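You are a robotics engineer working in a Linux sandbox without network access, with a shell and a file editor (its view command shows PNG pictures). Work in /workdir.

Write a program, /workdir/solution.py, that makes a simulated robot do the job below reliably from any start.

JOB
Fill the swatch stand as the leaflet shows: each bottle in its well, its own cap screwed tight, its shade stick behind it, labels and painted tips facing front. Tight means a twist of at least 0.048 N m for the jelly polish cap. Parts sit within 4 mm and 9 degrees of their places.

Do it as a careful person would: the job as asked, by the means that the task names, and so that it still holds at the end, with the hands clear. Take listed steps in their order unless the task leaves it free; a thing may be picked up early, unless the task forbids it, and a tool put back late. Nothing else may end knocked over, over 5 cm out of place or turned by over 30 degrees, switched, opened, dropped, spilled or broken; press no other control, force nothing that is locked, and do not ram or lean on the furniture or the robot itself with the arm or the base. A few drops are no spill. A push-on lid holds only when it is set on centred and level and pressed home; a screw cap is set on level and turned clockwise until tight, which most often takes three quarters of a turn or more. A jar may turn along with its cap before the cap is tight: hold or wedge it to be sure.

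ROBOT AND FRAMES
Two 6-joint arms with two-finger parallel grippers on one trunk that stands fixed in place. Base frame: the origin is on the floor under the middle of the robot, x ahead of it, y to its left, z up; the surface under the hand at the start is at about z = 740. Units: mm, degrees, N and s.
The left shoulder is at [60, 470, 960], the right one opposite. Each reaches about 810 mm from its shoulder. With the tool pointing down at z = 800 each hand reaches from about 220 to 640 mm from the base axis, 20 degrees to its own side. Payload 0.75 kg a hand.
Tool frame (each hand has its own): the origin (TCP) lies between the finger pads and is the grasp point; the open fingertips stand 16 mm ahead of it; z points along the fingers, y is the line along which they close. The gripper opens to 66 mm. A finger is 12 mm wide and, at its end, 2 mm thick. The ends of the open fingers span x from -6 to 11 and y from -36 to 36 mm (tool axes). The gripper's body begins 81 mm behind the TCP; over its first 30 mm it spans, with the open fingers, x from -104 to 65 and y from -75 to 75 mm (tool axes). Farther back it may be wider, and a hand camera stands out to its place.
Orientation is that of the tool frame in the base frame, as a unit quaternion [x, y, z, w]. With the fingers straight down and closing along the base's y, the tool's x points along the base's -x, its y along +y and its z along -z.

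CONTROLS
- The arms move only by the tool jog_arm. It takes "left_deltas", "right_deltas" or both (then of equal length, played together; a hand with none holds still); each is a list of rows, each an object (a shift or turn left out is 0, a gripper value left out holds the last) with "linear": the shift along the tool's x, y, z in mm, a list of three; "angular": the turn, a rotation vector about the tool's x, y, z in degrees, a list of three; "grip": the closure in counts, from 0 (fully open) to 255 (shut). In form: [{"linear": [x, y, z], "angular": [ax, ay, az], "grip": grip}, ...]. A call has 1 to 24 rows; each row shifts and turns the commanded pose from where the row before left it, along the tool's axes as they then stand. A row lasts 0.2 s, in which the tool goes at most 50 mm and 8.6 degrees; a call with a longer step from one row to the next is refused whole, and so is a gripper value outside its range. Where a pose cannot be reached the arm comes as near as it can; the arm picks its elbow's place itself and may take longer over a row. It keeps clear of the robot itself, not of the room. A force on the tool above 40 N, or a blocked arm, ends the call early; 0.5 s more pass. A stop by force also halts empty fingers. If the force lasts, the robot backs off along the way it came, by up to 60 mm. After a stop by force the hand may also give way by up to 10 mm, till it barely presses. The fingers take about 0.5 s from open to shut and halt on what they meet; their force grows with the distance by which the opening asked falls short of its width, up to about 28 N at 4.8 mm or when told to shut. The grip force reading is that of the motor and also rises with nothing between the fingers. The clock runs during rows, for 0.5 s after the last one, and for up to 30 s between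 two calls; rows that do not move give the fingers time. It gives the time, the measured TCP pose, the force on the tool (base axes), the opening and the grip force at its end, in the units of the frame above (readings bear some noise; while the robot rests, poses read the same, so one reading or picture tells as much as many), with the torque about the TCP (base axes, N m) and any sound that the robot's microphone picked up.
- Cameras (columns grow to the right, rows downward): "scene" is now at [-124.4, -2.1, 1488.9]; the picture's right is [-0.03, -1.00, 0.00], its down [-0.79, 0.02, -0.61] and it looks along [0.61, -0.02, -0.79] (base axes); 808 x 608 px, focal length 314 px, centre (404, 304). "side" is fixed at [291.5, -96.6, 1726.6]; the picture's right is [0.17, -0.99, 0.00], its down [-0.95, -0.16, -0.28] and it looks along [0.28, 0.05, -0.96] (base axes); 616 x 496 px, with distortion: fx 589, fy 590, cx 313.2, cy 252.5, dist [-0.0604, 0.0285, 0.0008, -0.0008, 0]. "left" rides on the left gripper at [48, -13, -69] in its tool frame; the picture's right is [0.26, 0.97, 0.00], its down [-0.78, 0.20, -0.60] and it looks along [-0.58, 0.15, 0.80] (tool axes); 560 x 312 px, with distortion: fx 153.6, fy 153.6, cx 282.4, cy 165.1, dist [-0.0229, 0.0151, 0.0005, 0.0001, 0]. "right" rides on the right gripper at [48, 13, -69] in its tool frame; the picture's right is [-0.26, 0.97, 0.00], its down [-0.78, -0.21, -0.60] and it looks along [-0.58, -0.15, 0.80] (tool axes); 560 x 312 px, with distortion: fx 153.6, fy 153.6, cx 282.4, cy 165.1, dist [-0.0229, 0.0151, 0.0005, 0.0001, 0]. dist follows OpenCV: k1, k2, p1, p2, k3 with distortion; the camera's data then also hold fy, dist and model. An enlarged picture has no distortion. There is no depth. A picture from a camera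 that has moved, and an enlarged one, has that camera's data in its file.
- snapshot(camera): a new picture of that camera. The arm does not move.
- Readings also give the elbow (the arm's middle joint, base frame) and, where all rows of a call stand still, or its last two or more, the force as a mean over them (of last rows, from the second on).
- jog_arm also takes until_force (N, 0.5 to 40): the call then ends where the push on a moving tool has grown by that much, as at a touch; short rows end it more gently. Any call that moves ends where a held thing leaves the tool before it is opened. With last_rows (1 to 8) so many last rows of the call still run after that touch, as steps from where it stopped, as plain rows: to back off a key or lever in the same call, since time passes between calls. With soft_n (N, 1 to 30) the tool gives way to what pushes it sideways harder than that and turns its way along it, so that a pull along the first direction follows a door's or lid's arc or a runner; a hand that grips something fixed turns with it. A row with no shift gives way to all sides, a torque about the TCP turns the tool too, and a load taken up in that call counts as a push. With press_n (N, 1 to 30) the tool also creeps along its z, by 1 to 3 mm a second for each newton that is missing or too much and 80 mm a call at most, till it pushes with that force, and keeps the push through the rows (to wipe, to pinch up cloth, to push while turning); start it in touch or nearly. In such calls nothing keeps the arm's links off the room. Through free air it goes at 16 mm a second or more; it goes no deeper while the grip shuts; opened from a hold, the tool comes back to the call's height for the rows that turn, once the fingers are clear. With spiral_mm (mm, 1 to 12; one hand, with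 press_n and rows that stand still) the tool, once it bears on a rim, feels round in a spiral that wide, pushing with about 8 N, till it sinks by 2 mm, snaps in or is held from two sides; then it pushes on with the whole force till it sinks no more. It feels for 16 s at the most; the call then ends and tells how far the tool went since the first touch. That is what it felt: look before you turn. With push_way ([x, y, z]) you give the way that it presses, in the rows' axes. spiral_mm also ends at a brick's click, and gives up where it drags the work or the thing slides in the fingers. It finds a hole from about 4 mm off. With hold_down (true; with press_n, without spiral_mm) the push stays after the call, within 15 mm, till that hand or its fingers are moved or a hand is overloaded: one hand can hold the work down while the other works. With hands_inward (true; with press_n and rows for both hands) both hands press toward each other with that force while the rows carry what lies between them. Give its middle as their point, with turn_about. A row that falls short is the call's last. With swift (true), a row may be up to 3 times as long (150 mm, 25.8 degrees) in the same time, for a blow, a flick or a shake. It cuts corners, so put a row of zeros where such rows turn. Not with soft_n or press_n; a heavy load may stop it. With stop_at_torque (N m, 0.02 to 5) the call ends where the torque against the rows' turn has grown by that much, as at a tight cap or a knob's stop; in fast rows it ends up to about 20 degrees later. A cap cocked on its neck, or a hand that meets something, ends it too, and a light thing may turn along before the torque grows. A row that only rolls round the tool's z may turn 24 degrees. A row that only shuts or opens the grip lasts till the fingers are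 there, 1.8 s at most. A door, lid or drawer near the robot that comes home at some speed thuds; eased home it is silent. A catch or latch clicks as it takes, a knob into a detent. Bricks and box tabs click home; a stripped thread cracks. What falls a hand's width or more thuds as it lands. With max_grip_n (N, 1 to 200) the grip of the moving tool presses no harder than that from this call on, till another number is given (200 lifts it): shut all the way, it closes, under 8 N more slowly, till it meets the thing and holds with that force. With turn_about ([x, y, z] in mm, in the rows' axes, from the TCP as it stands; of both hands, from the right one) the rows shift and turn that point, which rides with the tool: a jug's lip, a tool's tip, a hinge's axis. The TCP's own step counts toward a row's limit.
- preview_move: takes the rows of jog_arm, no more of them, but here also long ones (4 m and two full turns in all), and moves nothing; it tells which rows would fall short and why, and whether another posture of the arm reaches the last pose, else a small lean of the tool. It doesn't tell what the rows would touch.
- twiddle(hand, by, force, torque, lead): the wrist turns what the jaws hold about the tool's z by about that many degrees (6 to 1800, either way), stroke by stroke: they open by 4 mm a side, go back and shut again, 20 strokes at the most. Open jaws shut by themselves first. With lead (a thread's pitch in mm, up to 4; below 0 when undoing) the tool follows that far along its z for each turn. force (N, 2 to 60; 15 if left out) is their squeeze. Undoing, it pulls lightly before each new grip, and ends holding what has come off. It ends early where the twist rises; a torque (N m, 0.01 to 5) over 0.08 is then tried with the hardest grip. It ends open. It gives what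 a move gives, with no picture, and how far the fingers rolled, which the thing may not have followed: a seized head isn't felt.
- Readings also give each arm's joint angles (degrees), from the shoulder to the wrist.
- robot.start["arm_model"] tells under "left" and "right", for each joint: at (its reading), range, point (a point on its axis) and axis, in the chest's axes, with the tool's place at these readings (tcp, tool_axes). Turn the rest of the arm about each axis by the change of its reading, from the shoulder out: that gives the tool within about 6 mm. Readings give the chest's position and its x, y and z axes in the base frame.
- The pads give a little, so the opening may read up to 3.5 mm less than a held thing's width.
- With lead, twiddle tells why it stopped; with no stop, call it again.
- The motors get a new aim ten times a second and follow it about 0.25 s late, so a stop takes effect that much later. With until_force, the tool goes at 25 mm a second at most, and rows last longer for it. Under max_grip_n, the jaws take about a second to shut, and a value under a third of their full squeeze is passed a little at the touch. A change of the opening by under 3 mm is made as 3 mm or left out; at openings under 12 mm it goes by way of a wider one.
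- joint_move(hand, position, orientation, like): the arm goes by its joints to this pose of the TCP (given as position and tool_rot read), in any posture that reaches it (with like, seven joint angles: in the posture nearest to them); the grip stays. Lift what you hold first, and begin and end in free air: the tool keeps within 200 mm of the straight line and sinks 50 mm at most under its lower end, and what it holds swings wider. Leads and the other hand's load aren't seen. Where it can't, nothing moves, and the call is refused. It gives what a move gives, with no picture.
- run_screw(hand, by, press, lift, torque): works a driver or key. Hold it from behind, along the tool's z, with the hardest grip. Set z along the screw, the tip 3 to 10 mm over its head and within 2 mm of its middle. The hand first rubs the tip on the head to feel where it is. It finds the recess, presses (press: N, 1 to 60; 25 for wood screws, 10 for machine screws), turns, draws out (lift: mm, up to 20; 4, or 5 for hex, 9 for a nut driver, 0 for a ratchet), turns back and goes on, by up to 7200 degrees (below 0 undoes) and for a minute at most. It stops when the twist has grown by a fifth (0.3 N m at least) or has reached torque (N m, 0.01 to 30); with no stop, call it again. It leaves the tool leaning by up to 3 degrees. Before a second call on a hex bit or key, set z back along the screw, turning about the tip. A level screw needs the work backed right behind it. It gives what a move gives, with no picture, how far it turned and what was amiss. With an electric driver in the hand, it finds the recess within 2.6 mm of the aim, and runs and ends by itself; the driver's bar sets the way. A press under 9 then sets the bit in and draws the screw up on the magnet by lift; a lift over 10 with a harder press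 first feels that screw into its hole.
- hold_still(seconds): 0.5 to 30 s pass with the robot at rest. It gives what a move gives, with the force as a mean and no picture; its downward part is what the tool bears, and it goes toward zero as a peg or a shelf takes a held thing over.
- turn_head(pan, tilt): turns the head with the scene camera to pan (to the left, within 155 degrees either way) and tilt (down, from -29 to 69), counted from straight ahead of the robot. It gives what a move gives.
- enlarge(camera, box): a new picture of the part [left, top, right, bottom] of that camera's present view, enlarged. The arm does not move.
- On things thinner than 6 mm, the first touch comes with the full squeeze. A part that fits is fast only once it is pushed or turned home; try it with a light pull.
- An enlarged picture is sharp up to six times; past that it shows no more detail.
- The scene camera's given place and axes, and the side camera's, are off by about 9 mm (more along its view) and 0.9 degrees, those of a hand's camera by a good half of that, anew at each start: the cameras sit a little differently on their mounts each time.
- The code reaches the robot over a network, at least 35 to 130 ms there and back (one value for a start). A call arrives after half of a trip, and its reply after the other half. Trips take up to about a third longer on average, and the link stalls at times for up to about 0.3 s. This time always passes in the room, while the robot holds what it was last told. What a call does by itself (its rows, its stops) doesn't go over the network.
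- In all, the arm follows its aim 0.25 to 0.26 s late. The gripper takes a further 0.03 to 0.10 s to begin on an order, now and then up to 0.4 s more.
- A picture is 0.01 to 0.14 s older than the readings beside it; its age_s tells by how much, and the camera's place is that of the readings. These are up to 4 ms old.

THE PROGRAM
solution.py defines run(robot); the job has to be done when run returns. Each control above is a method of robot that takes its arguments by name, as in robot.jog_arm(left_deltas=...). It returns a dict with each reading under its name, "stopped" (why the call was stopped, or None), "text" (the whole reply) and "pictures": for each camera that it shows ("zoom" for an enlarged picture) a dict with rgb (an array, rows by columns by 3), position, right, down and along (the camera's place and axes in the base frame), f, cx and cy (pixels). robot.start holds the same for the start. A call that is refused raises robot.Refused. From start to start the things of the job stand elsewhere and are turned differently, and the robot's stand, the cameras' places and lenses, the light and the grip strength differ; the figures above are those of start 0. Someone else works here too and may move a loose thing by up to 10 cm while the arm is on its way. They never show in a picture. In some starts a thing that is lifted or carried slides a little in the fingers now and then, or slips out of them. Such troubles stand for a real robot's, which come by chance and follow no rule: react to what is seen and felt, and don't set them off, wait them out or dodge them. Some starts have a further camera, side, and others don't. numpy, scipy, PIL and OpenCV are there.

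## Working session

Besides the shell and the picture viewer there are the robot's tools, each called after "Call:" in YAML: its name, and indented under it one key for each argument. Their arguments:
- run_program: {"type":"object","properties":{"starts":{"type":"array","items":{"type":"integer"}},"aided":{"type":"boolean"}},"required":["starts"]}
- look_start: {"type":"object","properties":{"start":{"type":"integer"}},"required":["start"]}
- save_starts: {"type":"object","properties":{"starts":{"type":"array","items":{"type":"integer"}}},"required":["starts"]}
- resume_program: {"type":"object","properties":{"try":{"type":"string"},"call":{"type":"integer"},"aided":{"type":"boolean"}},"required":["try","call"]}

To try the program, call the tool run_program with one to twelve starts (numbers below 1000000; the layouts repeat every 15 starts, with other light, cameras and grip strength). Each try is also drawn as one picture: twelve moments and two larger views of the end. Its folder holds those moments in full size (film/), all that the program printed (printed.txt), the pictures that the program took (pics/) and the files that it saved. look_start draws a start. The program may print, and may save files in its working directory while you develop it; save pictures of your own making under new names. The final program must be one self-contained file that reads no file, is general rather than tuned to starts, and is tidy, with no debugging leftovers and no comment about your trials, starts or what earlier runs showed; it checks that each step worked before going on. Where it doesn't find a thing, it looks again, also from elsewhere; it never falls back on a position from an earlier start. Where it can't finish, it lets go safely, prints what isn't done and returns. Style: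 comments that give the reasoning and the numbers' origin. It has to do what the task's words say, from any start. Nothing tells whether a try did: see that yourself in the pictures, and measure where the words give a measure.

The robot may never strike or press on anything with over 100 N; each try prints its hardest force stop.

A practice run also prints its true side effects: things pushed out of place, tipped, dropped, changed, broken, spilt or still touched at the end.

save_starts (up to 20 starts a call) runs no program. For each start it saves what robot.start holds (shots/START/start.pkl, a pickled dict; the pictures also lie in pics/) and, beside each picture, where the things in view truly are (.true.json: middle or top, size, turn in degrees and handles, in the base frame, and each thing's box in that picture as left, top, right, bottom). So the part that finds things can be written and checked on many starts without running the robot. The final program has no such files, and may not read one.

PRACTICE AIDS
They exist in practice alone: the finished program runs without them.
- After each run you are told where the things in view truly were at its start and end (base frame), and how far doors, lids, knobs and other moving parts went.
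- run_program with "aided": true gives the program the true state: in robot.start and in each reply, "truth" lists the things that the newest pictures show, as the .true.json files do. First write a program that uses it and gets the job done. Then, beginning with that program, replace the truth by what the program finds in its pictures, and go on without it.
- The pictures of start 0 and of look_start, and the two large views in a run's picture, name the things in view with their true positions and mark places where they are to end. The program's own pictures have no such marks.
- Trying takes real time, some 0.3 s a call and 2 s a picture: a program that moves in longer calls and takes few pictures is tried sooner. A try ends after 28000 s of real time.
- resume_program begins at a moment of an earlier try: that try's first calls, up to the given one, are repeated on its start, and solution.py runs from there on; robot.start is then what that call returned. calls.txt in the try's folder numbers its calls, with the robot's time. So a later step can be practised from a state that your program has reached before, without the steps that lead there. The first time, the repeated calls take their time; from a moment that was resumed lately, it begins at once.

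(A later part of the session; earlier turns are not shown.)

```bash
cd /workdir/dev; cat p6.py; cat devlib.py; cat mk.sh; cat x9.py; ls ../runs/039_start1032 | head -30; cat ../runs/039_start1032/out.txt | grep -v '^ ' | tail -n 5 | cut -c1-200
```

```text
from lib import *
def show(run,n,idx):
    w=loadck(run,n); p=w.parts[idx]; others=w.obstacles(p)+w.fences()
    print(run,n,p.name,'base',lean(inverse(w.arms[0].base.pose))[[0,1,2,5]],lean(inverse(w.arms[1].base.pose))[[0,1,2,5]],'bias',w.arms[0].place,w.arms[1].place)
    for arm in w.arms:
        for g in p.grasps[:8]:
            tool=p.goal@g.tool; j=arm.joints_for(tool)
            if j[2]<12: continue
            print('  ',arm.name,'tilt %.0f'%(math.acos(-tool[2,2])/RAD),'res %.0f'%arm.reserve(tool),j.round(),'strain %.1f'%strain(arm,tool),'gap %.1f'%gap(hand_shapes(tool,g.width+SLACK),others))
if __name__=='__main__':
    show('039_start1032',1181,14)
    show('039_start1033',1054,14)
    show('039_start1032',1048,13)


# ---------------- development aids ----------------
import pickle,time,traceback,functools,os
np.set_printoptions(precision=1,suppress=True,linewidth=200)
LOG=open('out.txt','w'); NPIC=[0]; T0=time.time(); R=[None]; FITS=[]; JOB=[None]
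LIMIT=dict(troubles=8,real=7500)
NUDGES=[]
class Abort(BaseException): pass
def P(*a):
    if NUDGES: print('   nudge',*NUDGES,file=LOG); NUDGES.clear()
    print(*[('%.2f'%x if isinstance(x,(float,np.floating)) else x) for x in a],file=LOG,flush=True)
_print=print
def print(*a,**k):
    if 'file' in k: return _print(*a,**k)
    P('PRINT',*a)
    if str(a[0]).startswith('Trying'):
        LIMIT['troubles']-=1
        if LIMIT['troubles']<0: raise Abort
    else: _print(*a,**k)
def draw(im,view,pts,col):
    for u in view.project(pts)[0]:
        if np.all(abs(u)<5000): cv2.circle(im,tuple(np.round(u*16).astype(int)),8,col,-1,cv2.LINE_AA,4)
def lean(T): return np.r_[T[:3,3],T[:2,2]/RAD,yaw_of(T)] if T[2,2]>.9 else np.r_[T[:3,3],T[:3,2]*100,T[2,0]*100]
def save(w,view,tag,parts=(),kit=True):
    im=(255*(view.image.clip(0,255)/255)**.7).astype(np.uint8)
    if kit:
        sc=w.screens(view)
        for b in w.kit.loose: draw(im,view,b.marks(view,sc)[::2,0],(255,255,0))
    for p in parts:
        if p.bearer: draw(im,view,p.marks(view,w.screens(view,p))[:,0],(255,0,0) if p.shade==5 else (0,255,0))
    if view.camera is not w.eye: im=np.ascontiguousarray(im[::-1,::-1])
    cv2.putText(im,f'{NPIC[0]} {tag}',(4,16),0,.5,(255,0,0),2)
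    cv2.imwrite(f'v{NPIC[0]:03d}.jpg',im[...,::-1],[cv2.IMWRITE_JPEG_QUALITY,93])
    pickle.dump(dict(picture=view.picture,camera=view.camera.name,tag=tag,state=getattr(view,'before',None) or state(w),truth=R[0].truth),open(f'v{NPIC[0]:03d}.pkl','wb'))
    NPIC[0]+=1; return NPIC[0]-1
class Proxy:
    def __init__(s,robot,calls=0): s._r=robot; s.calls=calls; s.start=robot.start; s.Refused=robot.Refused; s.truth=None; s.clock=0; s.pics=0
    def __getattr__(s,k):
        def f(**kw):
            if time.time()-T0>LIMIT['real'] or os.path.exists('/workdir/STOP'): raise Abort
            r=getattr(s._r,k)(**kw); s.calls+=1; s.pics+=k in('enlarge','snapshot')
            if r.get('truth') and k in('enlarge','snapshot'): s.truth=r['truth']
            if 'left_position' in r: s.last=r
            s.clock=r.get('clock',s.clock)
            snd=[l for l in r.get('text','').split('\n') if 'sound' in l or 'heard' in l or 'short' in l]
            if r.get('stopped') or snd: P('   !!',s.calls,k,r.get('stopped'),snd,r.get('left_joint angles'),r.get('right_joint angles'))
            return r
        return f
def things(t):
    if isinstance(t,dict): t=t.get('things',None) or [x for v in t.values() if isinstance(v,(list,dict)) for x in things(v)]
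    return t or []
def true_thing(p):
    c=[t for t in things(R[0].truth) if p.name.split()[0] in t['name']]
    if not c or not p.bearer: return None,None
    m=apply(p.pose,{'b':20,'c':4.3,'s':50}[p.name[0]]*Z)+ORIGIN
    t=min(c,key=lambda t:np.linalg.norm(np.array(t['centre'])-m)); return t,np.array(t['centre'])-m
def truth_of(w,p):
    t,e=true_thing(p)
    return 'TRUE-est %s y%s t%s'%(e,t.get('yaw'),t.get('tilt')) if t else ''
try: K=int(os.getcwd().split('start')[-1].split('_')[0])
except Exception: K=0
ORIGIN=np.array([583.5 if K%15 in(3,12,13,14) else 533.5,-98 if K%15==11 else -48,772])
def state(w):
    B=w.belief.bodies; idx=lambda b:None if b is None else -1 if b is w.belief else B.index(b)
    return dict(calls=R[0].calls,doubt=w.belief.doubt.copy(),bodies=[(idx(b.bearer),b.place) for b in B],
        extra=[{k:v for k,v in b.__dict__.items() if k in('joints','ways','surplus','aim','reading','opening','grey','final_grip','torque','mode')} for b in B],
        clutter=[c.corners for c in w.clutter],tight=[B.index(c) for c in JOB[0].finished] if JOB[0] else [])
def put_state(w,d):
    B=w.belief.bodies; w.clutter=[Solid(c,spacing=6) for c in d['clutter']]
    for b,x in zip(B,d['extra']): b.__dict__.update(x)
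    w.belief.restore((d['doubt'],[(None if i is None else w.belief if i<0 else B[i],p) for i,p in d['bodies']]))
    if JOB[0]: JOB[0].finished={B[i] for i in d['tight']}
def wrap(cls,name):
    def deco(f):
        g=getattr(cls,name); setattr(cls,name,lambda *a,**k:f(g,*a,**k))
    return deco
@wrap(Job,'__init__')
def _(g,j,*a): g(j,*a); JOB[0]=j
@wrap(World,'fit')
def _(g,w,*a):
    r=g(w,*a); FITS.append('%.2f'%r); return r
@wrap(World,'locate')
def _(g,w,v):
    v.before=state(w); return g(w,v)
def shares(w,v): return ''.join('%d'%min(9,v.shares[b]*10) if b in v.shares else '.' for b in w.kit.loose)
@wrap(World,'hand_view')
def _(g,w,arm,*a):
    T=arm.tool; v=g(w,arm,*a); w.lastviews=getattr(w,'lastviews',[])+[v]; v.twist=twist_between(T,arm.tool); FITS.clear()
    if a and not getattr(w,'inwatch',0): P('  glance',save(w,v,'glance',a),shares(w,v),'%.1f'%np.linalg.norm(v.twist[3:]))
    if not a: P('  cal',save(w,v,'cal'),shares(w,v),v.twist,'bias',arm.place,'base',lean(inverse(arm.base.pose)),'stand',lean(w.kit.stand.pose)[[0,1,5]])
    return v
def seen(g,w,p,tag,*a):
    T=p.pose; w.lastviews=[]; w.inwatch=1
    try: return g(w,*a)
    finally:
        w.inwatch=0
        P('  %s'%tag,*[save(w,v,tag+' '+p.name,[p]) for v in w.lastviews],'#%d'%R[0].calls,*['%s %.1f'%(shares(w,v),np.linalg.norm(v.twist[3:])) for v in w.lastviews],'/'.join(FITS),*(('d',twist_between(T,p.pose),'at',lean(p.pose),truth_of(w,p)) if p.bearer else ()))
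@wrap(World,'watch')
def _(g,w,p,*a): return seen(g,w,p,'see',p,*a)
@wrap(World,'watch_load')
def _(g,w,arm,*a): return seen(g,w,arm.load,'held',arm,*a)
@wrap(World,'find')
def _(g,w,parts,views):
    m=g(w,parts,views)
    if views[0].camera is not w.eye: return m
    P('FIND','#%d'%R[0].calls,[save(w,v,'scene',w.parts) for v in views if not hasattr(v,'saved') and not setattr(v,'saved',1)],' '.join('%s%s:%s'%(p.name[0],p.shade+1,'-' if not p.bearer else '%.0f'%(10*m[p]-.5)+('' if any(p.is_at(s) for s in p.seat_poses) else str(lean(p.pose).round().astype(int)))) for p in parts),'blocks',*[lean(b.pose)[[0,1,5]] for b in w.kit.loose]); return m
@wrap(World,'calibrate_camera')
def _(g,w,arm):
    T=arm.camera.place; r=g(w,arm); P('mount',arm.name,r,twist_between(T,arm.camera.place)); return r
_next=next_step
def next_step(w,p,*a):
    t=time.process_time(); r=_next(w,p,*a); arm,T,g,fin=r; tool=T@g[0]
    P(' plan',arm.name,'tilt %.0f'%(math.acos(-tool[2,2])/RAD),'res %.0f elbow %.0f'%(arm.reserve(tool),arm.joints_for(tool)[2]),lean(T).round(),'final' if fin else '','cpu %.1f'%(time.process_time()-t)); return r
def checkpoint(j):
    pickle.dump(dict(state(j.world),pics={c:{**x,'rgb':x['rgb'][:,:,:1]*0} for c,x in R[0].start['pictures'].items()},start={k:v for k,v in R[0].start.items() if k.startswith(('left','right'))}),open(f'ck{R[0].calls}.pkl','wb'))
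def step(name):
    @wrap(Job,name)
    def _(g,j,*a,**k):
        checkpoint(j)
        P(name.upper(),*[x.name for x in a if isinstance(x,Part)],k or '','#%d clock %.0f real %.0f cpu %.0f'%(R[0].calls,R[0].clock,time.time()-T0,time.process_time()),'stand',lean(j.kit.stand.pose)[[0,1,5]]); return g(j,*a,**k)
for n in('take','put','tighten','recover','look_round','hunt','set_down'): step(n)
@wrap(Job,'lower')
def _(g,j,arm,T,stride=3.):
    g(j,arm,T,stride); P('  lower',twist_between(T,arm.load.pose),'at',arm.load.pose[:3,3])
@wrap(Job,'enter')
def _(g,j,arm,spin,point,mouth,rock):
    j.entry=point,mouth; n=R[0].calls
    try: return g(j,arm,spin,point,mouth,rock)
    finally: P('  ENTERED' ,R[0].calls-n); j.entry=None
RUNS=[]
@wrap(Arm,'run_up')
def _(g,arm,tool,point,away):
    s0=arm.surplus; g(arm,tool,point,away); NUDGES.append('(%.1f %.1f %.0f)'%tuple(twist_between(tool,arm.tool,point)[3:]))
    RUNS.append((arm.side,arm.joints,arm.joints-arm.joints_for(tool),s0,arm.ways)); pickle.dump(RUNS,open('runs.pkl','wb'))
@wrap(Arm,'sink')
def _(g,arm,pt,depth,rock=0):
    g(arm,pt,depth,rock); p=arm.load
    if getattr(JOB[0],'entry',None):
        point,mouth=JOB[0].entry; o=apply(p.pose,point)-np.r_[apply(p.goal,point)[:2],mouth]
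        NUDGES.append('%s(%.1f %.1f %.1f)'%('w' if rock else 'v' if depth>0 else '^',*o))
@wrap(Job,'twist')
def _(g,j,arm):
    r=g(j,arm); P('  twist %.3f'%r,'#%d'%R[0].calls,arm.hand.opening,R[0].last[arm.name+'_grip_force'],apply(arm.tool,PINCH)); return r
@wrap(Job,'plan_strokes')
def _(g,j,cap):
    r=g(j,cap); P(' strokes',r[0].name,'tilt %.0f'%(math.acos(-r[1][2,2])/RAD),r[2],r[3]); return r
@wrap(Arm,'shut')
def _(g,arm,f):
    g(arm,f)
    if f!=TURNING_GRIP: P('  shut',arm.hand.opening,R[0].last[arm.name+'_grip_force'])
_run=run
def run(robot):
    R[0]=Proxy(robot)
    if RESUME:
        d=pickle.load(open('/workdir/runs/'+RESUME,'rb')); robot.start['pictures']=d['pics']; R[0].calls=d['calls']
        @wrap(Job,'begin')
        def _(g,j): put_state(j.world,d)
    try: _run(R[0])
    except Abort: P('ABORT'); _print('ABORT')
    except Exception: P(traceback.format_exc()); _print('CRASH')
    P('END #%d clock %.0f real %.0f cpu %.0f pics %d'%(R[0].calls,R[0].clock,time.time()-T0,time.process_time(),R[0].pics))
#!/bin/bash
# mk.sh [resume checkpoint]  -> dev build
cd /workdir; (echo "import os; os.environ['OMP_NUM_THREADS']=os.environ['OPENBLAS_NUM_THREADS']='1'"; cat src/[a-y]_*.py dev/devlib.py; echo "RESUME='$1'"; echo "cv2.setNumThreads(1)"; [ -n "$2" ] && cat dev/$2) > solution.py; python -c "compile(open('/workdir/solution.py').read(),'s','exec')"
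def quick(j):
    j.begin(); P_=j.world.parts
    for s in ((0,2) if K%2 else (4,0)):
        for part in P_[s::6]: j.finish(part)
Job.work=quick
Job.tighten=lambda j,cap: j.finished.add(cap)
calls.txt
ck100.pkl
ck1009.pkl
ck1021.pkl
ck1039.pkl
ck1048.pkl
ck1051.pkl
ck1055.pkl
ck1061.pkl
ck1066.pkl
ck1069.pkl
ck1075.pkl
ck109.pkl
ck1090.pkl
ck1099.pkl
ck1104.pkl
ck1107.pkl
ck1113.pkl
ck1117.pkl
ck1120.pkl
ck1126.pkl
ck1141.pkl
ck1150.pkl
ck1155.pkl
ck1158.pkl
ck1164.pkl
ck1168.pkl
ck1181.pkl
ck1197.pkl
ck1207.pkl
FIND #1725 [604, 605, 606, 607, 608, 609, 610, 611] s2:8[-240  224  -31    6 -100    0  100] blocks [0. 0. 0.] [-2.8  0.4 -1.2] [ 0.3  0.1 -0.1] [-0.4  0.2 -0.1] [-0.  -0.1 -0. ]
TAKE stick 02 Coral  #1725 clock 3328 real 5395 cpu 379 stand [-2.8  0.4 -1.2]
PRINT Trying again, since the fingers shut to 0 mm on stick 02 Coral, not to 10.
ABORT
END #1740 clock 3383 real 5429 cpu 380 pics 634
```

```bash
cd /workdir; cat src/c_vision.py; cat dev/steps.sh dev/sum.sh
```

```text
# --------------------------------------------------------------------------------------
# Seeing: the outlines of the solids are laid onto the edges in a picture
# --------------------------------------------------------------------------------------
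def camera_pose(picture):
    u, _, v = np.linalg.svd(np.array([picture['right'], picture['down'], picture['along']]).T)
    return pose(u @ v, picture['position'])


class Camera(Body):
    """grey is the colour of the bare table in it, by which its cast and brightness are evened out."""
    TABLE_GREY = 150

    def __init__(self, robot, name, bearer, place):
        super().__init__(bearer, place)
        self.robot, self.name, self.grey = robot, name, self.TABLE_GREY

    def look(self, focal=0, points=None):
        """A view of that focal length round points, or a wider one if it takes that to show them."""
        whole = self.robot.start['pictures'][self.name]
        size = np.array(whole['rgb'].shape[1::-1])
        local = Z[None] if points is None else apply(inverse(self.pose), points)
        pixels = (whole['f'] * local[:, :2] / local[:, 2:].clip(1) + (whole['cx'], whole['cy'])).clip(0, size)
        span = size / np.clip(min(focal / whole['f'], *(size / (np.ptp(pixels, axis=0) + 1))), 1, 6)
        corner = np.clip((pixels.min(0) + pixels.max(0) - span) / 2, 0, size - span)
        corners = [int(value) for value in (*corner, *(corner + span))]
        return View(self.robot.enlarge(camera=self.name, box=corners)['pictures']['zoom'], self)


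class View:
    """An enlarged picture; these have no distortion. It is good for as long as its camera stays."""

    def __init__(self, picture, camera):
        self.picture, self.camera = picture, camera
        self.image = (picture['rgb'] * (camera.TABLE_GREY / camera.grey)).astype(np.float32)
        self.size = np.array(self.image.shape[1::-1])
        self.focal = picture['f']
        self.centre = np.array([picture['cx'], picture['cy']]) - 0.5    # pixel middles
        self.shares = {}        # for each block in view, the share of its outline that was found

    @property
    def pose(self):
        return self.camera.pose

    @property
    def pixels(self):
        return np.dstack(np.meshgrid(*map(np.arange, self.size)))

    @cached_property
    def colours(self):
        """For each pixel its chroma and its shade: 0 for grey and white, -1 for other colours."""
        smooth = cv2.GaussianBlur(self.image, (0, 0), 0.8)
        grey = smooth.mean(2)
        chroma = np.linalg.norm(smooth - grey[..., None], axis=2)
        hues = smooth @ HUES.T.astype(np.float32)
        plain = chroma < np.maximum(0.15 * grey, 11)        # what the cast and the grain make
        return chroma, np.select([plain, hues.max(2) > 0.9 * chroma], [0, hues.argmax(2)], -1)

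    def cover(self, shapes):
        """Which pixels lie within the outlines of (solid, pose) pairs."""
        mask = np.zeros(self.image.shape[:2], np.uint8)
        for solid, frame in shapes:
            corners = self.project(apply(frame, solid.corners))[0].clip(-9999, 9999)
            cv2.fillConvexPoly(mask, cv2.convexHull(corners.round().astype(np.int32)), 1)
        return mask > 0

    def project(self, points):
        """Pixels and depths of points."""
        local = (points - self.pose[:3, 3]) @ self.pose[:3, :3]
        depth = np.maximum(local[..., 2], 1e-3)
        return self.centre + self.focal * local[..., :2] / depth[..., None], depth

    def shows(self, points, border=4):
        pixels, depth = self.project(points)
        return ((pixels > border) & (pixels < self.size - 1 - border)).all(-1) & (depth > 20)

    def on_level(self, pixels, z):
        """The points at height z that these pixels show."""
        flat = (pixels - self.centre) / self.focal
        rays = np.concatenate([flat, np.ones_like(flat[..., :1])], -1) @ self.pose[:3, :3].T
        return self.pose[:3, 3] + rays * (z - self.pose[2, 3]) / rays[..., 2:]

    def sample(self, pixels, image=None):
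        image = self.image if image is None else image
        grid = pixels.reshape(len(pixels), -1, 2).astype(np.float32)
        values = cv2.remap(image, grid, None, cv2.INTER_LINEAR, borderMode=cv2.BORDER_REPLICATE)
        return values.reshape(pixels.shape[:-1] + image.shape[2:])

    def normals(self, marks):
        """Pixels of outline marks, and the outward unit normals there."""
        pixels = self.project(marks[:, 0])[0]
        along = unit(self.project(marks[:, 0] + 0.05 * marks[:, 1])[0] - pixels)
        outward = self.project(marks[:, 0] + 0.05 * marks[:, 2])[0] - pixels
        normals = along[:, ::-1] * (1, -1)
        return pixels, normals * np.sign((normals * outward).sum(1, keepdims=True))

    def edges(self, marks, radius):
        """For each mark the nearest fitting edge within radius pixels: pixel, normal, weight."""
        pixels, normals = self.normals(marks)
        across = np.arange(-radius - 3, radius + 3.1, 0.5)
        lines = pixels[:, None] + across[:, None] * normals[:, None]
        aside = 1.5 * normals[:, None, ::-1] * (1, -1)
        profile = sum(self.sample(lines + k * aside) for k in (-1, 0, 1)) / 3
        slope = 2 * gaussian_filter1d(profile, 1.6, axis=1, order=1)
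        step = marks[:, 3:]
        strength = np.where(step.any(2), (slope * step).sum(2).clip(0), np.linalg.norm(slope, axis=2))
        peaks = (strength >= np.roll(strength, 1, 1)) & (strength > np.roll(strength, -1, 1))
        merit = (np.sqrt(strength) * np.exp(-0.5 * (across / radius) ** 2)
                 * (peaks & (abs(across) <= radius)))
        best, rows = merit.argmax(1).clip(1, len(across) - 2), np.arange(len(marks))
        before, peak, after = (strength[rows, best + k] for k in (-1, 0, 1))
        vertex = (0.5 * (before - after) / np.minimum(before - 2 * peak + after, -1e-6)).clip(-1, 1)
        # The grain makes slopes of about one grey level a pixel; ten are a clear edge.
        weights = ((peak - 1.5) / 10).clip(0, 1) * (merit.max(1) > 0)
        return pixels + (across[best] + vertex / 2)[:, None] * normals, normals, weights

    def evidence(self, marks, points, blur):
        """How well the marks lie on edges (0 to 1), for many sets of their points."""
        pixels, steps = self.project(points)[0], marks[:, 3]
        left, top = low = (pixels.min((0, 1)) - 4 * blur).clip(0, self.size - 8).astype(int)
        right, bottom = (pixels.max((0, 1)) + 4 * blur).clip(low + 8, self.size).astype(int)
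        smooth = cv2.GaussianBlur(self.image[top:bottom, left:right], (0, 0), blur)
        normals, fit = self.normals(marks)[1], np.zeros(points.shape[:2])
        for step in np.unique(steps, axis=0):
            chosen = (steps == step).all(1)
            channel = smooth @ (step if step.any() else unit(LIGHTER)).astype(np.float32)
            across, down = (cv2.Sobel(channel, -1, *order, scale=blur / 8) for order in ((1, 0), (0, 1)))
            slopes = np.dstack([across, down]) / np.sqrt(across ** 2 + down ** 2 + 9)[..., None]
            slope = np.einsum('smk,mk->sm', self.sample(pixels[:, chosen] - low, slopes), normals[chosen])
            fit[:, chosen] = slope.clip(0) ** 2 if step.any() else 0.6 * slope ** 2
        return fit * ((pixels > 0) & (pixels < self.size)).all(-1)


def moved(frame, marks):
    """Outline marks after a motion."""
    result = marks.copy()
    result[:, :3] = marks[:, :3] @ frame[:3, :3].T
    result[:, 0] += frame[:3, 3]
    return result


def hidden(eye, points, screens):
    """Which points are hidden from eye by any of the (solid, pose) pairs."""
    result = np.zeros(len(points), bool)
    middles = np.array([apply(frame, solid.middle) - eye for solid, frame in screens]).reshape(-1, 3)
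    asides = (middles ** 2).sum(1)[:, None] - (middles @ unit(points - eye).T) ** 2
    for (solid, frame), aside in zip(screens, asides):
        near = aside < solid.radius ** 2
        if near.any():
            back = inverse(frame)
            result[near] |= solid.hides(apply(back, eye), apply(back, points[near]))
    return result


def visible_marks(view, solids, frame, screens, alike=False):
    """The outline marks that a view shows of solids at a pose. Between solids that are alike
    in colour there is no edge."""
    eye = apply(inverse(frame), view.pose[:3, 3])
    marks = [solid.outline(eye) for solid in solids]
    if alike:
        marks = [m[~np.any([other.hides(eye, m[:, 0], 9 if (other.step == solid.step).all() else 1)
                            for other in solids], 0)] for solid, m in zip(solids, marks)]
    marks = moved(frame, np.concatenate(marks))
    marks = marks[view.shows(marks[:, 0])]
    return marks[~hidden(view.pose[:3, 3], marks[:, 0], screens)]


def pixel_rates(view, points, normals, pivot):
    """How fast points move along the normals in the picture as a twist about pivot grows."""
    pixels, depth = view.project(points)
    outward = ((pixels - view.centre) * normals).sum(1)
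    rates = np.c_[view.focal * normals, -outward] / depth[:, None] @ view.pose[:3, :3].T
    return np.c_[np.cross(points - pivot, rates) * RAD, rates]


def sweep(view, marks, middle, reach):
    """The level motion that lays marks best on edges, of all within reach mm and 30 degrees."""
    marks = marks[::1 + len(marks) // 250]
    steps = np.linspace(-reach, reach, 71)
    places, best = grid(steps, steps, [0]), (-1, None)
    for yaw in range(-30, 31, 2):
        turned = motion(np.r_[yaw * Z, 0 * Z], middle)
        fits = view.evidence(moved(turned, marks), apply(turned, marks[:, 0]) + places[:, None], 2.5).mean(1)
        if fits.max() > best[0]:
            best = fits.max(), shift(places[fits.argmax()]) @ turned
    return best[1]


def rough_twist(view, marks, pivot, doubt):
    """Find the twist that lays marks on edges by drawing many and breeding from the best."""
    random = np.random.default_rng(0)
    marks = marks[random.permutation(len(marks))[:200]]
    rates = pixel_rates(view, marks[:, 0], view.normals(marks)[1], pivot)
    stiffness, best, scatter = np.linalg.inv(doubt), np.zeros((1, 6)), doubt
    for stage in range(7):
        width = math.sqrt(np.percentile((rates @ scatter * rates).sum(1), 75))      # in pixels
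        if width < 1.5:
            break
        count = int(np.clip(150 * width, 400, 800 if stage else 3000))
        twists = best[random.integers(len(best), size=count)]
        twists[len(best):] += random.multivariate_normal(
            np.zeros(6), scatter / (4 if stage else 1), count - len(best), check_valid='ignore')
        turns = Rotation.from_rotvec(-twists[:, :3] * RAD).as_matrix()
        fits = view.evidence(marks, (marks[:, 0] - pivot) @ turns + pivot + twists[:, None, 3:],
                             np.clip(width / 3, 1, 7))
        merit = min(len(marks), 100) * fits.mean(1) - 0.5 * (twists @ stiffness * twists).sum(1)
        best = twists[np.argsort(-merit)[:30]]
        scatter = np.cov(best.T) + doubt / 2000
    return best[0]


def align(view, marks_at, pivot, doubt):
    """Move a model onto the edges in a view.

    marks_at(twist) gives the model's visible marks after a twist about pivot, whose covariance is
    doubt. Gives the twist, its new covariance and the share of the marks that then lie on edges.
    """
    twist, stiffness = np.zeros(6), np.linalg.inv(doubt)
    for radius in (None, 5, 3, 2):
        marks = marks_at(twist)
        if len(marks) < 8:
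            return np.zeros(6), doubt, 0.0
        if not radius:
            twist = rough_twist(view, marks, pivot, doubt)
            continue
        unmoved = apply(inverse(motion(twist, pivot)), marks[:, 0])
        found, normals, clarity = view.edges(marks, radius)
        # Blur and the model's own faults shift all edges of a neighbourhood alike, outward or
        # inward, by about 0.3 pixels or 0.15 mm.
        bias = np.hypot(0.3, 0.15 * view.focal / view.project(marks[:, 0])[1])
        shared = np.outer(bias, bias) * np.exp(-cdist(unmoved, unmoved, 'sqeuclidean') / 400)
        for _ in range(4):
            points = apply(motion(twist, pivot), unmoved)
            rates = pixel_rates(view, points, normals, pivot + twist[3:])
            misses = ((found - view.project(points)[0]) * normals).sum(1)
            weights = clarity / (1 + (4 * misses / radius) ** 2)        # these shut out false edges
            weighted = np.linalg.solve(shared + np.diag(1 / (weights + 1e-6)), rates).T
            covariance = np.linalg.inv(weighted @ rates + stiffness)
            twist = twist + covariance @ (weighted @ misses - stiffness @ twist)
    return twist, covariance, float(np.mean((clarity > 0.1) & (abs(misses) < 1.2)))
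#!/bin/bash
# steps.sh RUN PATTERN : compact list of steps
for d in /workdir/runs/$1*; do echo "== $d"; grep -E "^(TAKE|PUT|PRINT|DROP|FIND|HUNT|SET|END| plan|  shut|Trace|ABORT)" $d/out.txt | sed -e 's/ clock.*//' -e 's/ blocks.*//' -e 's/ cpu.*//' -e 's/  */ /g' -e 's/Trying again, since//' -e 's/\. / /g' | python3 -c "
import sys,re
for l in sys.stdin:
    l=l.rstrip()
    if l.startswith('FIND'): print('\n'+l.split(']')[0]+']',*re.findall(r'(?:$2)\d:(?:-|\d+\[[^\]]*\])',l),end='')
    elif l.startswith((' plan',' shut')): print(l.replace('plan ','')[:75],end='')
    else: print('\n'+l[:110],end='')
"; echo; done
#!/bin/bash
# sum.sh RUN : short summary of each start of a run
cd /workdir/runs; for d in $1*; do echo; echo "== $d"; grep -E "^(TAKE|PUT|TIGHTEN|PRINT|END|SET|HUNT|ABORT|Traceback|  ENTERED|   !!)" $d/out.txt | awk '{ if ($1=="TAKE"||$1=="PUT"||$1=="TIGHTEN") { if (!q) printf " %s%s%s%s", substr($1,1,2), substr($2,1,1), substr($3,2,1), (FULL?$5:"") } else if ($1=="ENTERED") printf "(%s)",$2; else if ($1=="!!") { if (n++<3) print "\n" substr($0,1,130) } else print "\n" substr($0,1,130) }' FULL=$2; done
```

```bash
cd /workdir/dev; python p6.py; cd ..; dev/sum.sh 039_start1034 1 | tail -n 5 | cut -c1-900; for k in 1028 1029; do grep -E "^(PUT stick| plan.*final)" runs/039_start$k/out.txt | tail -n 14 | cut -c1-120; done
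```

```text
039_start1032 1181 stick 03 Ice base [600.04 -34.3  771.87   1.2 ] [594.25 -54.87 760.97  -0.5 ] bias [ 0.32  0.36 -0.35 -4.85 -1.9  -1.88] [ 0.14  1.75 -1.63 -2.01 -1.15 -0.11]
   left tilt 28 res -12 [ 44.  74.  12. -14.  77.  48.] strain inf gap 22.3
   left tilt 36 res -15 [ 46.  75.  12. -21.  71.  52.] strain inf gap 18.8
   left tilt 44 res -18 [ 47.  76.  12. -29.  65.  57.] strain inf gap 14.3
   left tilt 50 res -22 [ 48.  78.  12. -36.  62.  62.] strain inf gap 10.8
   left tilt 56 res -26 [ 49.  79.  12. -43.  58.  67.] strain inf gap 7.0
   left tilt 62 res -30 [ 50.  81.  12. -51.  56.  73.] strain inf gap 5.1
   left tilt 68 res -34 [ 51.  83.  12. -60.  54.  80.] strain inf gap 4.4
   left tilt 75 res -40 [ 51.  85.  12. -71.  53.  89.] strain inf gap 3.9
   right tilt 28 res -10 [ 42.  73.  14. -18.  76.  47.] strain inf gap 22.3
   right tilt 36 res -13 [ 44.  74.  14. -25.  70.  51.] strain inf gap 18.8
   right tilt 44 res -17 [ 45.  76.  14. -33.  65.  56.] strain inf gap 14.3
   right tilt 50 res -21 [ 46.  77.  14. -39.  61.  60.] strain inf gap 10.8
   right tilt 56 res -18 [ 47.  76.  20. -48.  56.  69.] strain inf gap 7.0
   right tilt 62 res -7 [ 48.  72.  32. -61.  50.  82.] strain inf gap 5.1
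   right tilt 68 res -6 [ 49.  71.  37. -73.  49.  93.] strain inf gap 4.4
   right tilt 75 res -9 [ 50.  73.  39. -85.  50. 104.] strain inf gap 3.9
039_start1033 1054 stick 03 Ice base [582.38 -48.51 769.26  -0.07] [584.74 -45.06 765.23   0.34] bias [-0.01  0.36 -0.49 -0.18  0.46 -1.85] [-0.04  0.96 -1.23  1.41 -0.3   4.35]
   left tilt 28 res -12 [ 46.  74.  12. -20.  75.  50.] strain inf gap 9.5
   left tilt 36 res -15 [ 48.  75.  12. -27.  69.  54.] strain inf gap 9.5
   left tilt 44 res -19 [ 49.  77.  12. -35.  64.  59.] strain inf gap 10.9
   left tilt 50 res -22 [ 50.  78.  12. -41.  61.  63.] strain inf gap 10.5
   left tilt 56 res -26 [ 51.  79.  12. -49.  57.  68.] strain inf gap 6.9
   left tilt 62 res -30 [ 52.  81.  12. -57.  55.  74.] strain inf gap 4.8
   left tilt 68 res -35 [ 53.  83.  12. -65.  53.  81.] strain inf gap 4.1
   left tilt 75 res -41 [ 54.  85.  12. -76.  52.  89.] strain inf gap 3.6
   right tilt 28 res -11 [ 44.  74.  13. -21.  75.  41.] strain inf gap 9.5
   right tilt 36 res -14 [ 45.  75.  13. -28.  69.  45.] strain inf gap 9.5
   right tilt 44 res -18 [ 47.  76.  13. -36.  63.  50.] strain inf gap 10.9
   right tilt 50 res -22 [ 48.  78.  13. -43.  59.  55.] strain inf gap 10.5
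   right tilt 56 res -10 [ 49.  73.  27. -54.  52.  67.] strain inf gap 6.9
   right tilt 62 res -4 [ 49.  70.  35. -66.  48.  80.] strain inf gap 4.8
   right tilt 68 res -3 [ 50.  70.  40. -78.  47.  91.] strain 17.6 gap 4.1
   right tilt 75 res -6 [ 51.  71.  42. -91.  49. 102.] strain inf gap 3.6
039_start1032 1048 stick 02 Coral base [600.45 -34.74 770.2    1.08] [594.12 -54.97 760.3   -0.51] bias [ 0.3   0.66 -0.67 -4.89 -1.9  -2.04] [ 0.14  1.8  -1.62 -2.02 -1.16 -0.1 ]
   left tilt 28 res -11 [ 41.  73.  13. -13.  76.  46.] strain inf gap 9.6
   left tilt 36 res -14 [ 43.  75.  13. -20.  70.  50.] strain inf gap 9.7
   left tilt 44 res -18 [ 44.  76.  13. -28.  64.  55.] strain inf gap 12.2
   left tilt 50 res -21 [ 45.  78.  13. -35.  60.  60.] strain inf gap 11.0
   left tilt 56 res -11 [ 46.  73.  25. -46.  52.  71.] strain inf gap 7.3
   left tilt 62 res -3 [ 47.  70.  34. -58.  48.  84.] strain inf gap 5.2
   left tilt 68 res -2 [ 48.  70.  39. -71.  47.  96.] strain 14.7 gap 4.6
   left tilt 75 res -5 [ 49.  71.  41. -84.  48. 108.] strain inf gap 4.0
   right tilt 28 res -11 [ 45.  73.  14. -18.  77.  49.] strain inf gap 9.6
   right tilt 36 res -14 [ 47.  75.  14. -26.  71.  53.] strain inf gap 9.7
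   right tilt 44 res -18 [ 48.  76.  14. -34.  66.  58.] strain inf gap 12.2
   right tilt 50 res -21 [ 49.  77.  14. -40.  63.  62.] strain inf gap 11.0
   right tilt 56 res -25 [ 50.  79.  14. -47.  60.  67.] strain inf gap 7.3
   right tilt 62 res -30 [ 51.  81.  14. -55.  57.  73.] strain inf gap 5.2
   right tilt 68 res -34 [ 52.  83.  14. -64.  56.  80.] strain inf gap 4.6
   right tilt 75 res -40 [ 52.  85.  14. -74.  55.  88.] strain inf gap 4.0
PRINT Trying again, since stick 04 Blush does not go in.
 PUs4#1250(14) TAs5#1273 PUs5#1286 TAs5#1302 PUs5#1313(11) TAs6#1334 PUs6#1343(9)
PRINT The stand is filled and the caps are tight.

END #1366 clock 2549 real 4241 cpu 215 pics 435
PUT stick 01 Snow  #949 clock 1834 real 3092 cpu 166 stand [-0.7 -0.1 -0.1]
 plan left tilt 50 res 31 elbow 62 [ 44. 115. -18.   0.   0.  -0.] final cpu 0.0
PUT stick 02 Coral  #976 clock 1881 real 3175 cpu 170 stand [-0.8 -0.6 -0.1]
 plan left tilt 55 res 21 elbow 50 [ 44.  68. -18.   0.   0.  -0.] final cpu 0.0
PUT stick 03 Ice  #1005 clock 1939 real 3265 cpu 176 stand [-0.7 -0.6 -0.1]
 plan right tilt 55 res 22 elbow 51 [ 44.  22. -18.   0.   0.  -0.] final cpu 0.0
PUT stick 04 Blush  #1037 clock 2005 real 3371 cpu 181 stand [-0.7 -0.1 -0. ]
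PUT stick 04 Blush  #1064 clock 2056 real 3451 cpu 186 stand [-0.9 -0.  -0.1]
 plan right tilt 50 res 30 elbow 64 [ 44. -23. -18.   0.   0.  -0.] final cpu 0.0
PUT stick 05 Dusk  #1094 clock 2120 real 3548 cpu 191 stand [-1.1  0.8 -0.1]
PUT stick 05 Dusk  #1122 clock 2171 real 3624 cpu 194 stand [-1.   0.7 -0.1]
 plan right tilt 48 res 23 elbow 77 [ 44. -68. -18.   0.   0.  -0.] final cpu 0.0
PUT stick 06 Reef  #1149 clock 2218 real 3703 cpu 200 stand [-1.   0.8 -0. ]
 plan right tilt 25 res 34 elbow 67 [  44. -114.  -18.    0.    0.   -0.] final cpu 0.0
PUT stick 01 Snow  #964 clock 1878 real 3275 cpu 180 stand [ 0.4 -0.5 -0.6]
 plan left tilt 55 res 26 elbow 69 [ 46. 114. -18.   0.   0.  -1.] final cpu 0.0
PUT stick 02 Coral  #992 clock 1926 real 3374 cpu 185 stand [ 0.5 -0.7 -0.6]
 plan left tilt 54 res 24 elbow 53 [ 46.  68. -18.   0.   0.  -1.] final cpu 0.0
PUT stick 03 Ice  #1023 clock 1988 real 3472 cpu 189 stand [ 0.3 -0.9 -0.7]
 plan right tilt 54 res 19 elbow 49 [ 45.  22. -18.   0.   0.  -1.] final cpu 0.0
PUT stick 04 Blush  #1055 clock 2054 real 3575 cpu 193 stand [-0.2 -0.7 -0.6]
PUT stick 04 Blush  #1083 clock 2106 real 3654 cpu 197 stand [ 0.1 -0.3 -0.7]
 plan right tilt 50 res 30 elbow 63 [ 45. -24. -18.   0.   0.  -1.] final cpu 0.0
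PUT stick 05 Dusk  #1117 clock 2179 real 3773 cpu 203 stand [-0.3  0.6 -0.6]
PUT stick 05 Dusk  #1147 clock 2234 real 3863 cpu 208 stand [ 0.3  1.  -0.6]
 plan right tilt 56 res 23 elbow 81 [ 44. -68. -18.   0.   0.  -1.] final cpu 0.0
PUT stick 06 Reef  #1175 clock 2285 real 3953 cpu 213 stand [-0.2  0.9 -0.6]
 plan right tilt 25 res 34 elbow 66 [  43. -115.  -18.    0.    0.   -1.] final cpu 0.0
```

View /workdir/start0/pics/000_side.png

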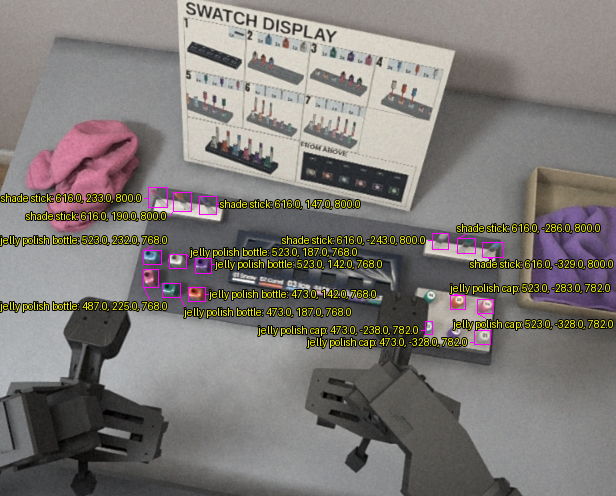

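```bash
cd /workdir; awk '/^PUT stick 04/{n++} n>=2' runs/039_start1034/out.txt | head -n 48 | cut -c1-260; ls runs/039_start1034 | grep -v -E '^(ck|v)[0-9]'
```

```text
PUT stick 04 Blush  #1172 clock 2204 real 3640 cpu 179 stand [ 0.7  2.8 -0. ]
 plan right tilt 50 res 18 elbow 45 [ 45. -20. -18.   0.   0.  -0.] final cpu 0.0
  held 355 356 #1177 97..6 2.5 979.6 4.2 0.89/0.80 d [-0.7 -0.3 -0.   2.5  0.1  1. ] at [ 45.6 -21.1  17.6   0.2   0.   -1.3] 
   nudge (0.2 0.9 3)
  held 357 358 #1180 98..7 0.3 979.0 0.5 0.94/0.81 d [-0.1 -0.1 -0.3 -0.3  0.1 -0.2] at [ 44.1 -20.    8.2  -0.   -0.2  -0.9] 
   nudge (-0.8 -1.6 -3) (-1.6 -0.7 -2) (-0.5 0.1 -0) (0.0 -0.1 -1) v(0.9 0.5 0.1)
  held 359 360 #1187 99..8 0.6 978.5 3.2 0.96/0.77 d [-0.3 -0.1 -0.1  0.2 -0.3  0.4] at [ 43.9 -21.6   0.5  -0.1   0.1  -0.9] 
   nudge ^(2.6 2.1 9.3) (-0.2 -0.3 -0) v(1.4 0.6 1.4)
  held 361 362 #1192 99..7 0.5 979.4 0.3 0.96/0.76 d [-0.1 -0.1 -0.1  0.2  0.3  0.3] at [ 44.3 -20.8   1.6  -0.3  -0.1  -0.6] 
   nudge ^(3.2 2.3 10.8) (-0.3 0.5 -0) v(-0.1 1.0 -0.9)
  held 363 364 #1197 99..8 0.2 979.0 0.1 0.94/0.75 d [-0.2 -0.1 -0.2 -0.  -0.  -0. ] at [ 42.3 -20.7  -1.    0.    0.2  -0.3] 
   nudge ^(1.5 3.0 9.9) (-0.6 0.2 -0) (0.5 -0.5 -1) (-1.1 -0.8 -1) (-0.3 1.3 -0) v(1.9 2.0 0.7)
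  held 365 366 #1205 99..8 0.6 979.0 1.8 0.96/0.77 d [-0.2 -0.1  0.1  0.7 -0.   0.2] at [ 44.9 -19.3   0.9  -0.1   0.   -0.1] 
   nudge ^(4.5 5.1 11.7) (0.6 -0.3 -0) (0.2 0.5 0) v(1.0 0.5 -0.4)
  held 367 368 #1211 99..8 0.4 979.0 0.3 0.93/0.75 d [-0.2 -0.1 -0.1  0.2 -0.2  0.1] at [ 43.7 -21.5  -0.3  -0.4   0.4  -0.6] 
   nudge ^(3.3 1.7 11.7) (0.5 -1.1 0) (-0.2 -0.4 0) v(0.2 1.3 -1.4) v(0.8 1.3 -1.5) v(1.0 1.5 -1.3)
  held 369 370 #1219 99..8 0.5 979.4 0.2 0.86/0.77 d [-0.2 -0.1 -0.   0.2  0.2  0.2] at [ 43.5 -19.7  -1.1  -0.4   0.4  -1. ] 
   nudge ^(2.8 2.9 8.7) (0.0 -0.1 -1) v(0.7 -1.3 -0.7)
  held 371 372 #1224 99..8 0.3 879.0 0.1 0.91/0.76 d [-0.2  0.1 -0.1 -0.5  0.1 -0. ] at [ 42.3 -22.3  -0.7   0.2   0.4  -0.4] 
   nudge ^(2.2 1.0 11.8) (-0.5 -0.3 1) (-0.4 0.1 -1) v(-0.5 0.5 -0.1)
  held 373 374 #1230 99..9 0.4 679.0 0.0 0.93/0.78 d [-0.  -0.1 -0.1  0.1  0.4  0. ] at [ 41.6 -20.2  -0.   -0.2   0.   -0.3] 
   nudge ^(2.0 3.2 9.7) (0.6 0.8 0) (0.4 -0.2 1) (-0.3 0.4 -1) v(0.6 0.1 -2.3) v(0.6 -0.1 -2.8) v(0.9 0.2 -2.7)
  held 375 376 #1239 99..8 0.7 978.5 0.7 0.88/0.75 d [-0.2  0.2  0.1  0.4 -0.1  0.4] at [ 43.2 -20.8  -2.3   0.3   0.1  -0.8] 
   nudge ^(2.1 2.4 7.5)
  ENTERED 63
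PRINT Trying again, since stick 04 Blush does not go in.
RECOVER  #1240 clock 2321 real 3861 cpu 187 stand [-2.2  1.6 -0.3]
LOOK_ROUND  #1244 clock 2327 real 3870 cpu 187 stand [-2.2  1.6 -0.3]
FIND #1250 [377, 378, 379] b1:20 b2:20 b3:20 b4:20 b5:20 b6:20 c1:18 c2:17 c3:17 c4:17 c5:17 c6:16 s1:19 s2:19 s3:19 s5:8 s6:7 blocks [0. 0. 0.] [-2.   0.7 -0.3] [-0.1  0.1  0. ] [ 0.2  0.3 -0. ] [ 0.2 -0.  -0.1]
PUT stick 04 Blush  #1250 clock 2336 real 3892 cpu 191 stand [-2.   0.7 -0.3]
 plan right tilt 51 res 23 elbow 51 [ 43. -23. -18.   0.   0.  -0.] final cpu 0.0
  held 380 381 #1254 97..7 1.5 978.4 5.5 0.87/0.76 d [-0.4 -0.3  0.3  1.1 -0.   0.8] at [ 41.7 -23.1  18.1   0.3   0.5   0.2] 
   nudge (-1.6 -1.3 -2)
  held 382 383 #1257 99..8 0.3 977.0 0.1 0.97/0.79 d [-0.  -0.1  0.   0.   0.1 -0.3] at [ 42.  -22.8   2.2   0.3   0.2  -0.3] 
   nudge (-0.7 0.1 -1) (-0.1 0.7 0) v(1.0 0.6 0.0)
  held 384 385 #1262 99..8 0.3 978.6 0.2 0.96/0.77 d [-0.  -0.2 -0.1  0.1  0.1 -0. ] at [ 43.6 -21.8   0.   -0.4   0.1  -0.6] 
   nudge ^(2.5 1.0 9.6) (-0.2 -0.3 -1) v(-0.1 -0.6 -3.0) v(-0.1 -0.8 -3.2)
  held 386 387 #1268 99..9 0.4 978.4 0.2 0.93/0.77 d [-0.1 -0.2 -0.   0.3  0.2  0. ] at [ 42.6 -22.5  -3.2   0.1   0.1  -0.8] 
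  ENTERED 14
  lower [ 0.  -0.1 -0.1  0.1  1.   1.9] at [ 42.5 -21.  -17.1]
  see 388 #1272 99..8 0.5 0.81/0.89 d [-0.3 -0.1 -0.1 -0.   0.5  1.6] at [ 42.4 -21.5 -16.4  -0.1   0.3  -0.4] 
TAKE stick 05 Dusk  #1273 clock 2376 real 3960 cpu 194 stand [-2.2  1.3 -0.3]
 plan left tilt 53 res 18 elbow 62 [ 84. 195. -22.  -3.   0.  -0.]  cpu 0.2
  see 389 #1279 9..9. 1.2 0.93 d [ 0.1  0.   0.2 -0.3  0.1  0.3] at [ 84.  195.3 -21.5  -2.6   0.2  -0.2] 
   nudge (-0.7 -0.3 -0)
  see 390 #1281 9..8. 0.7 0.85 d [ 0.  -0.   0.2 -0.1  0.1  0.1] at [ 84.  195.3 -21.4  -2.6   0.2  -0.1] 
   nudge (-0.9 -0.9 -0)
  glance 391 9..9. 0.6
calls.txt
film
film.png
out.txt
pics
printed.txt
runs.pkl
solution.py
```

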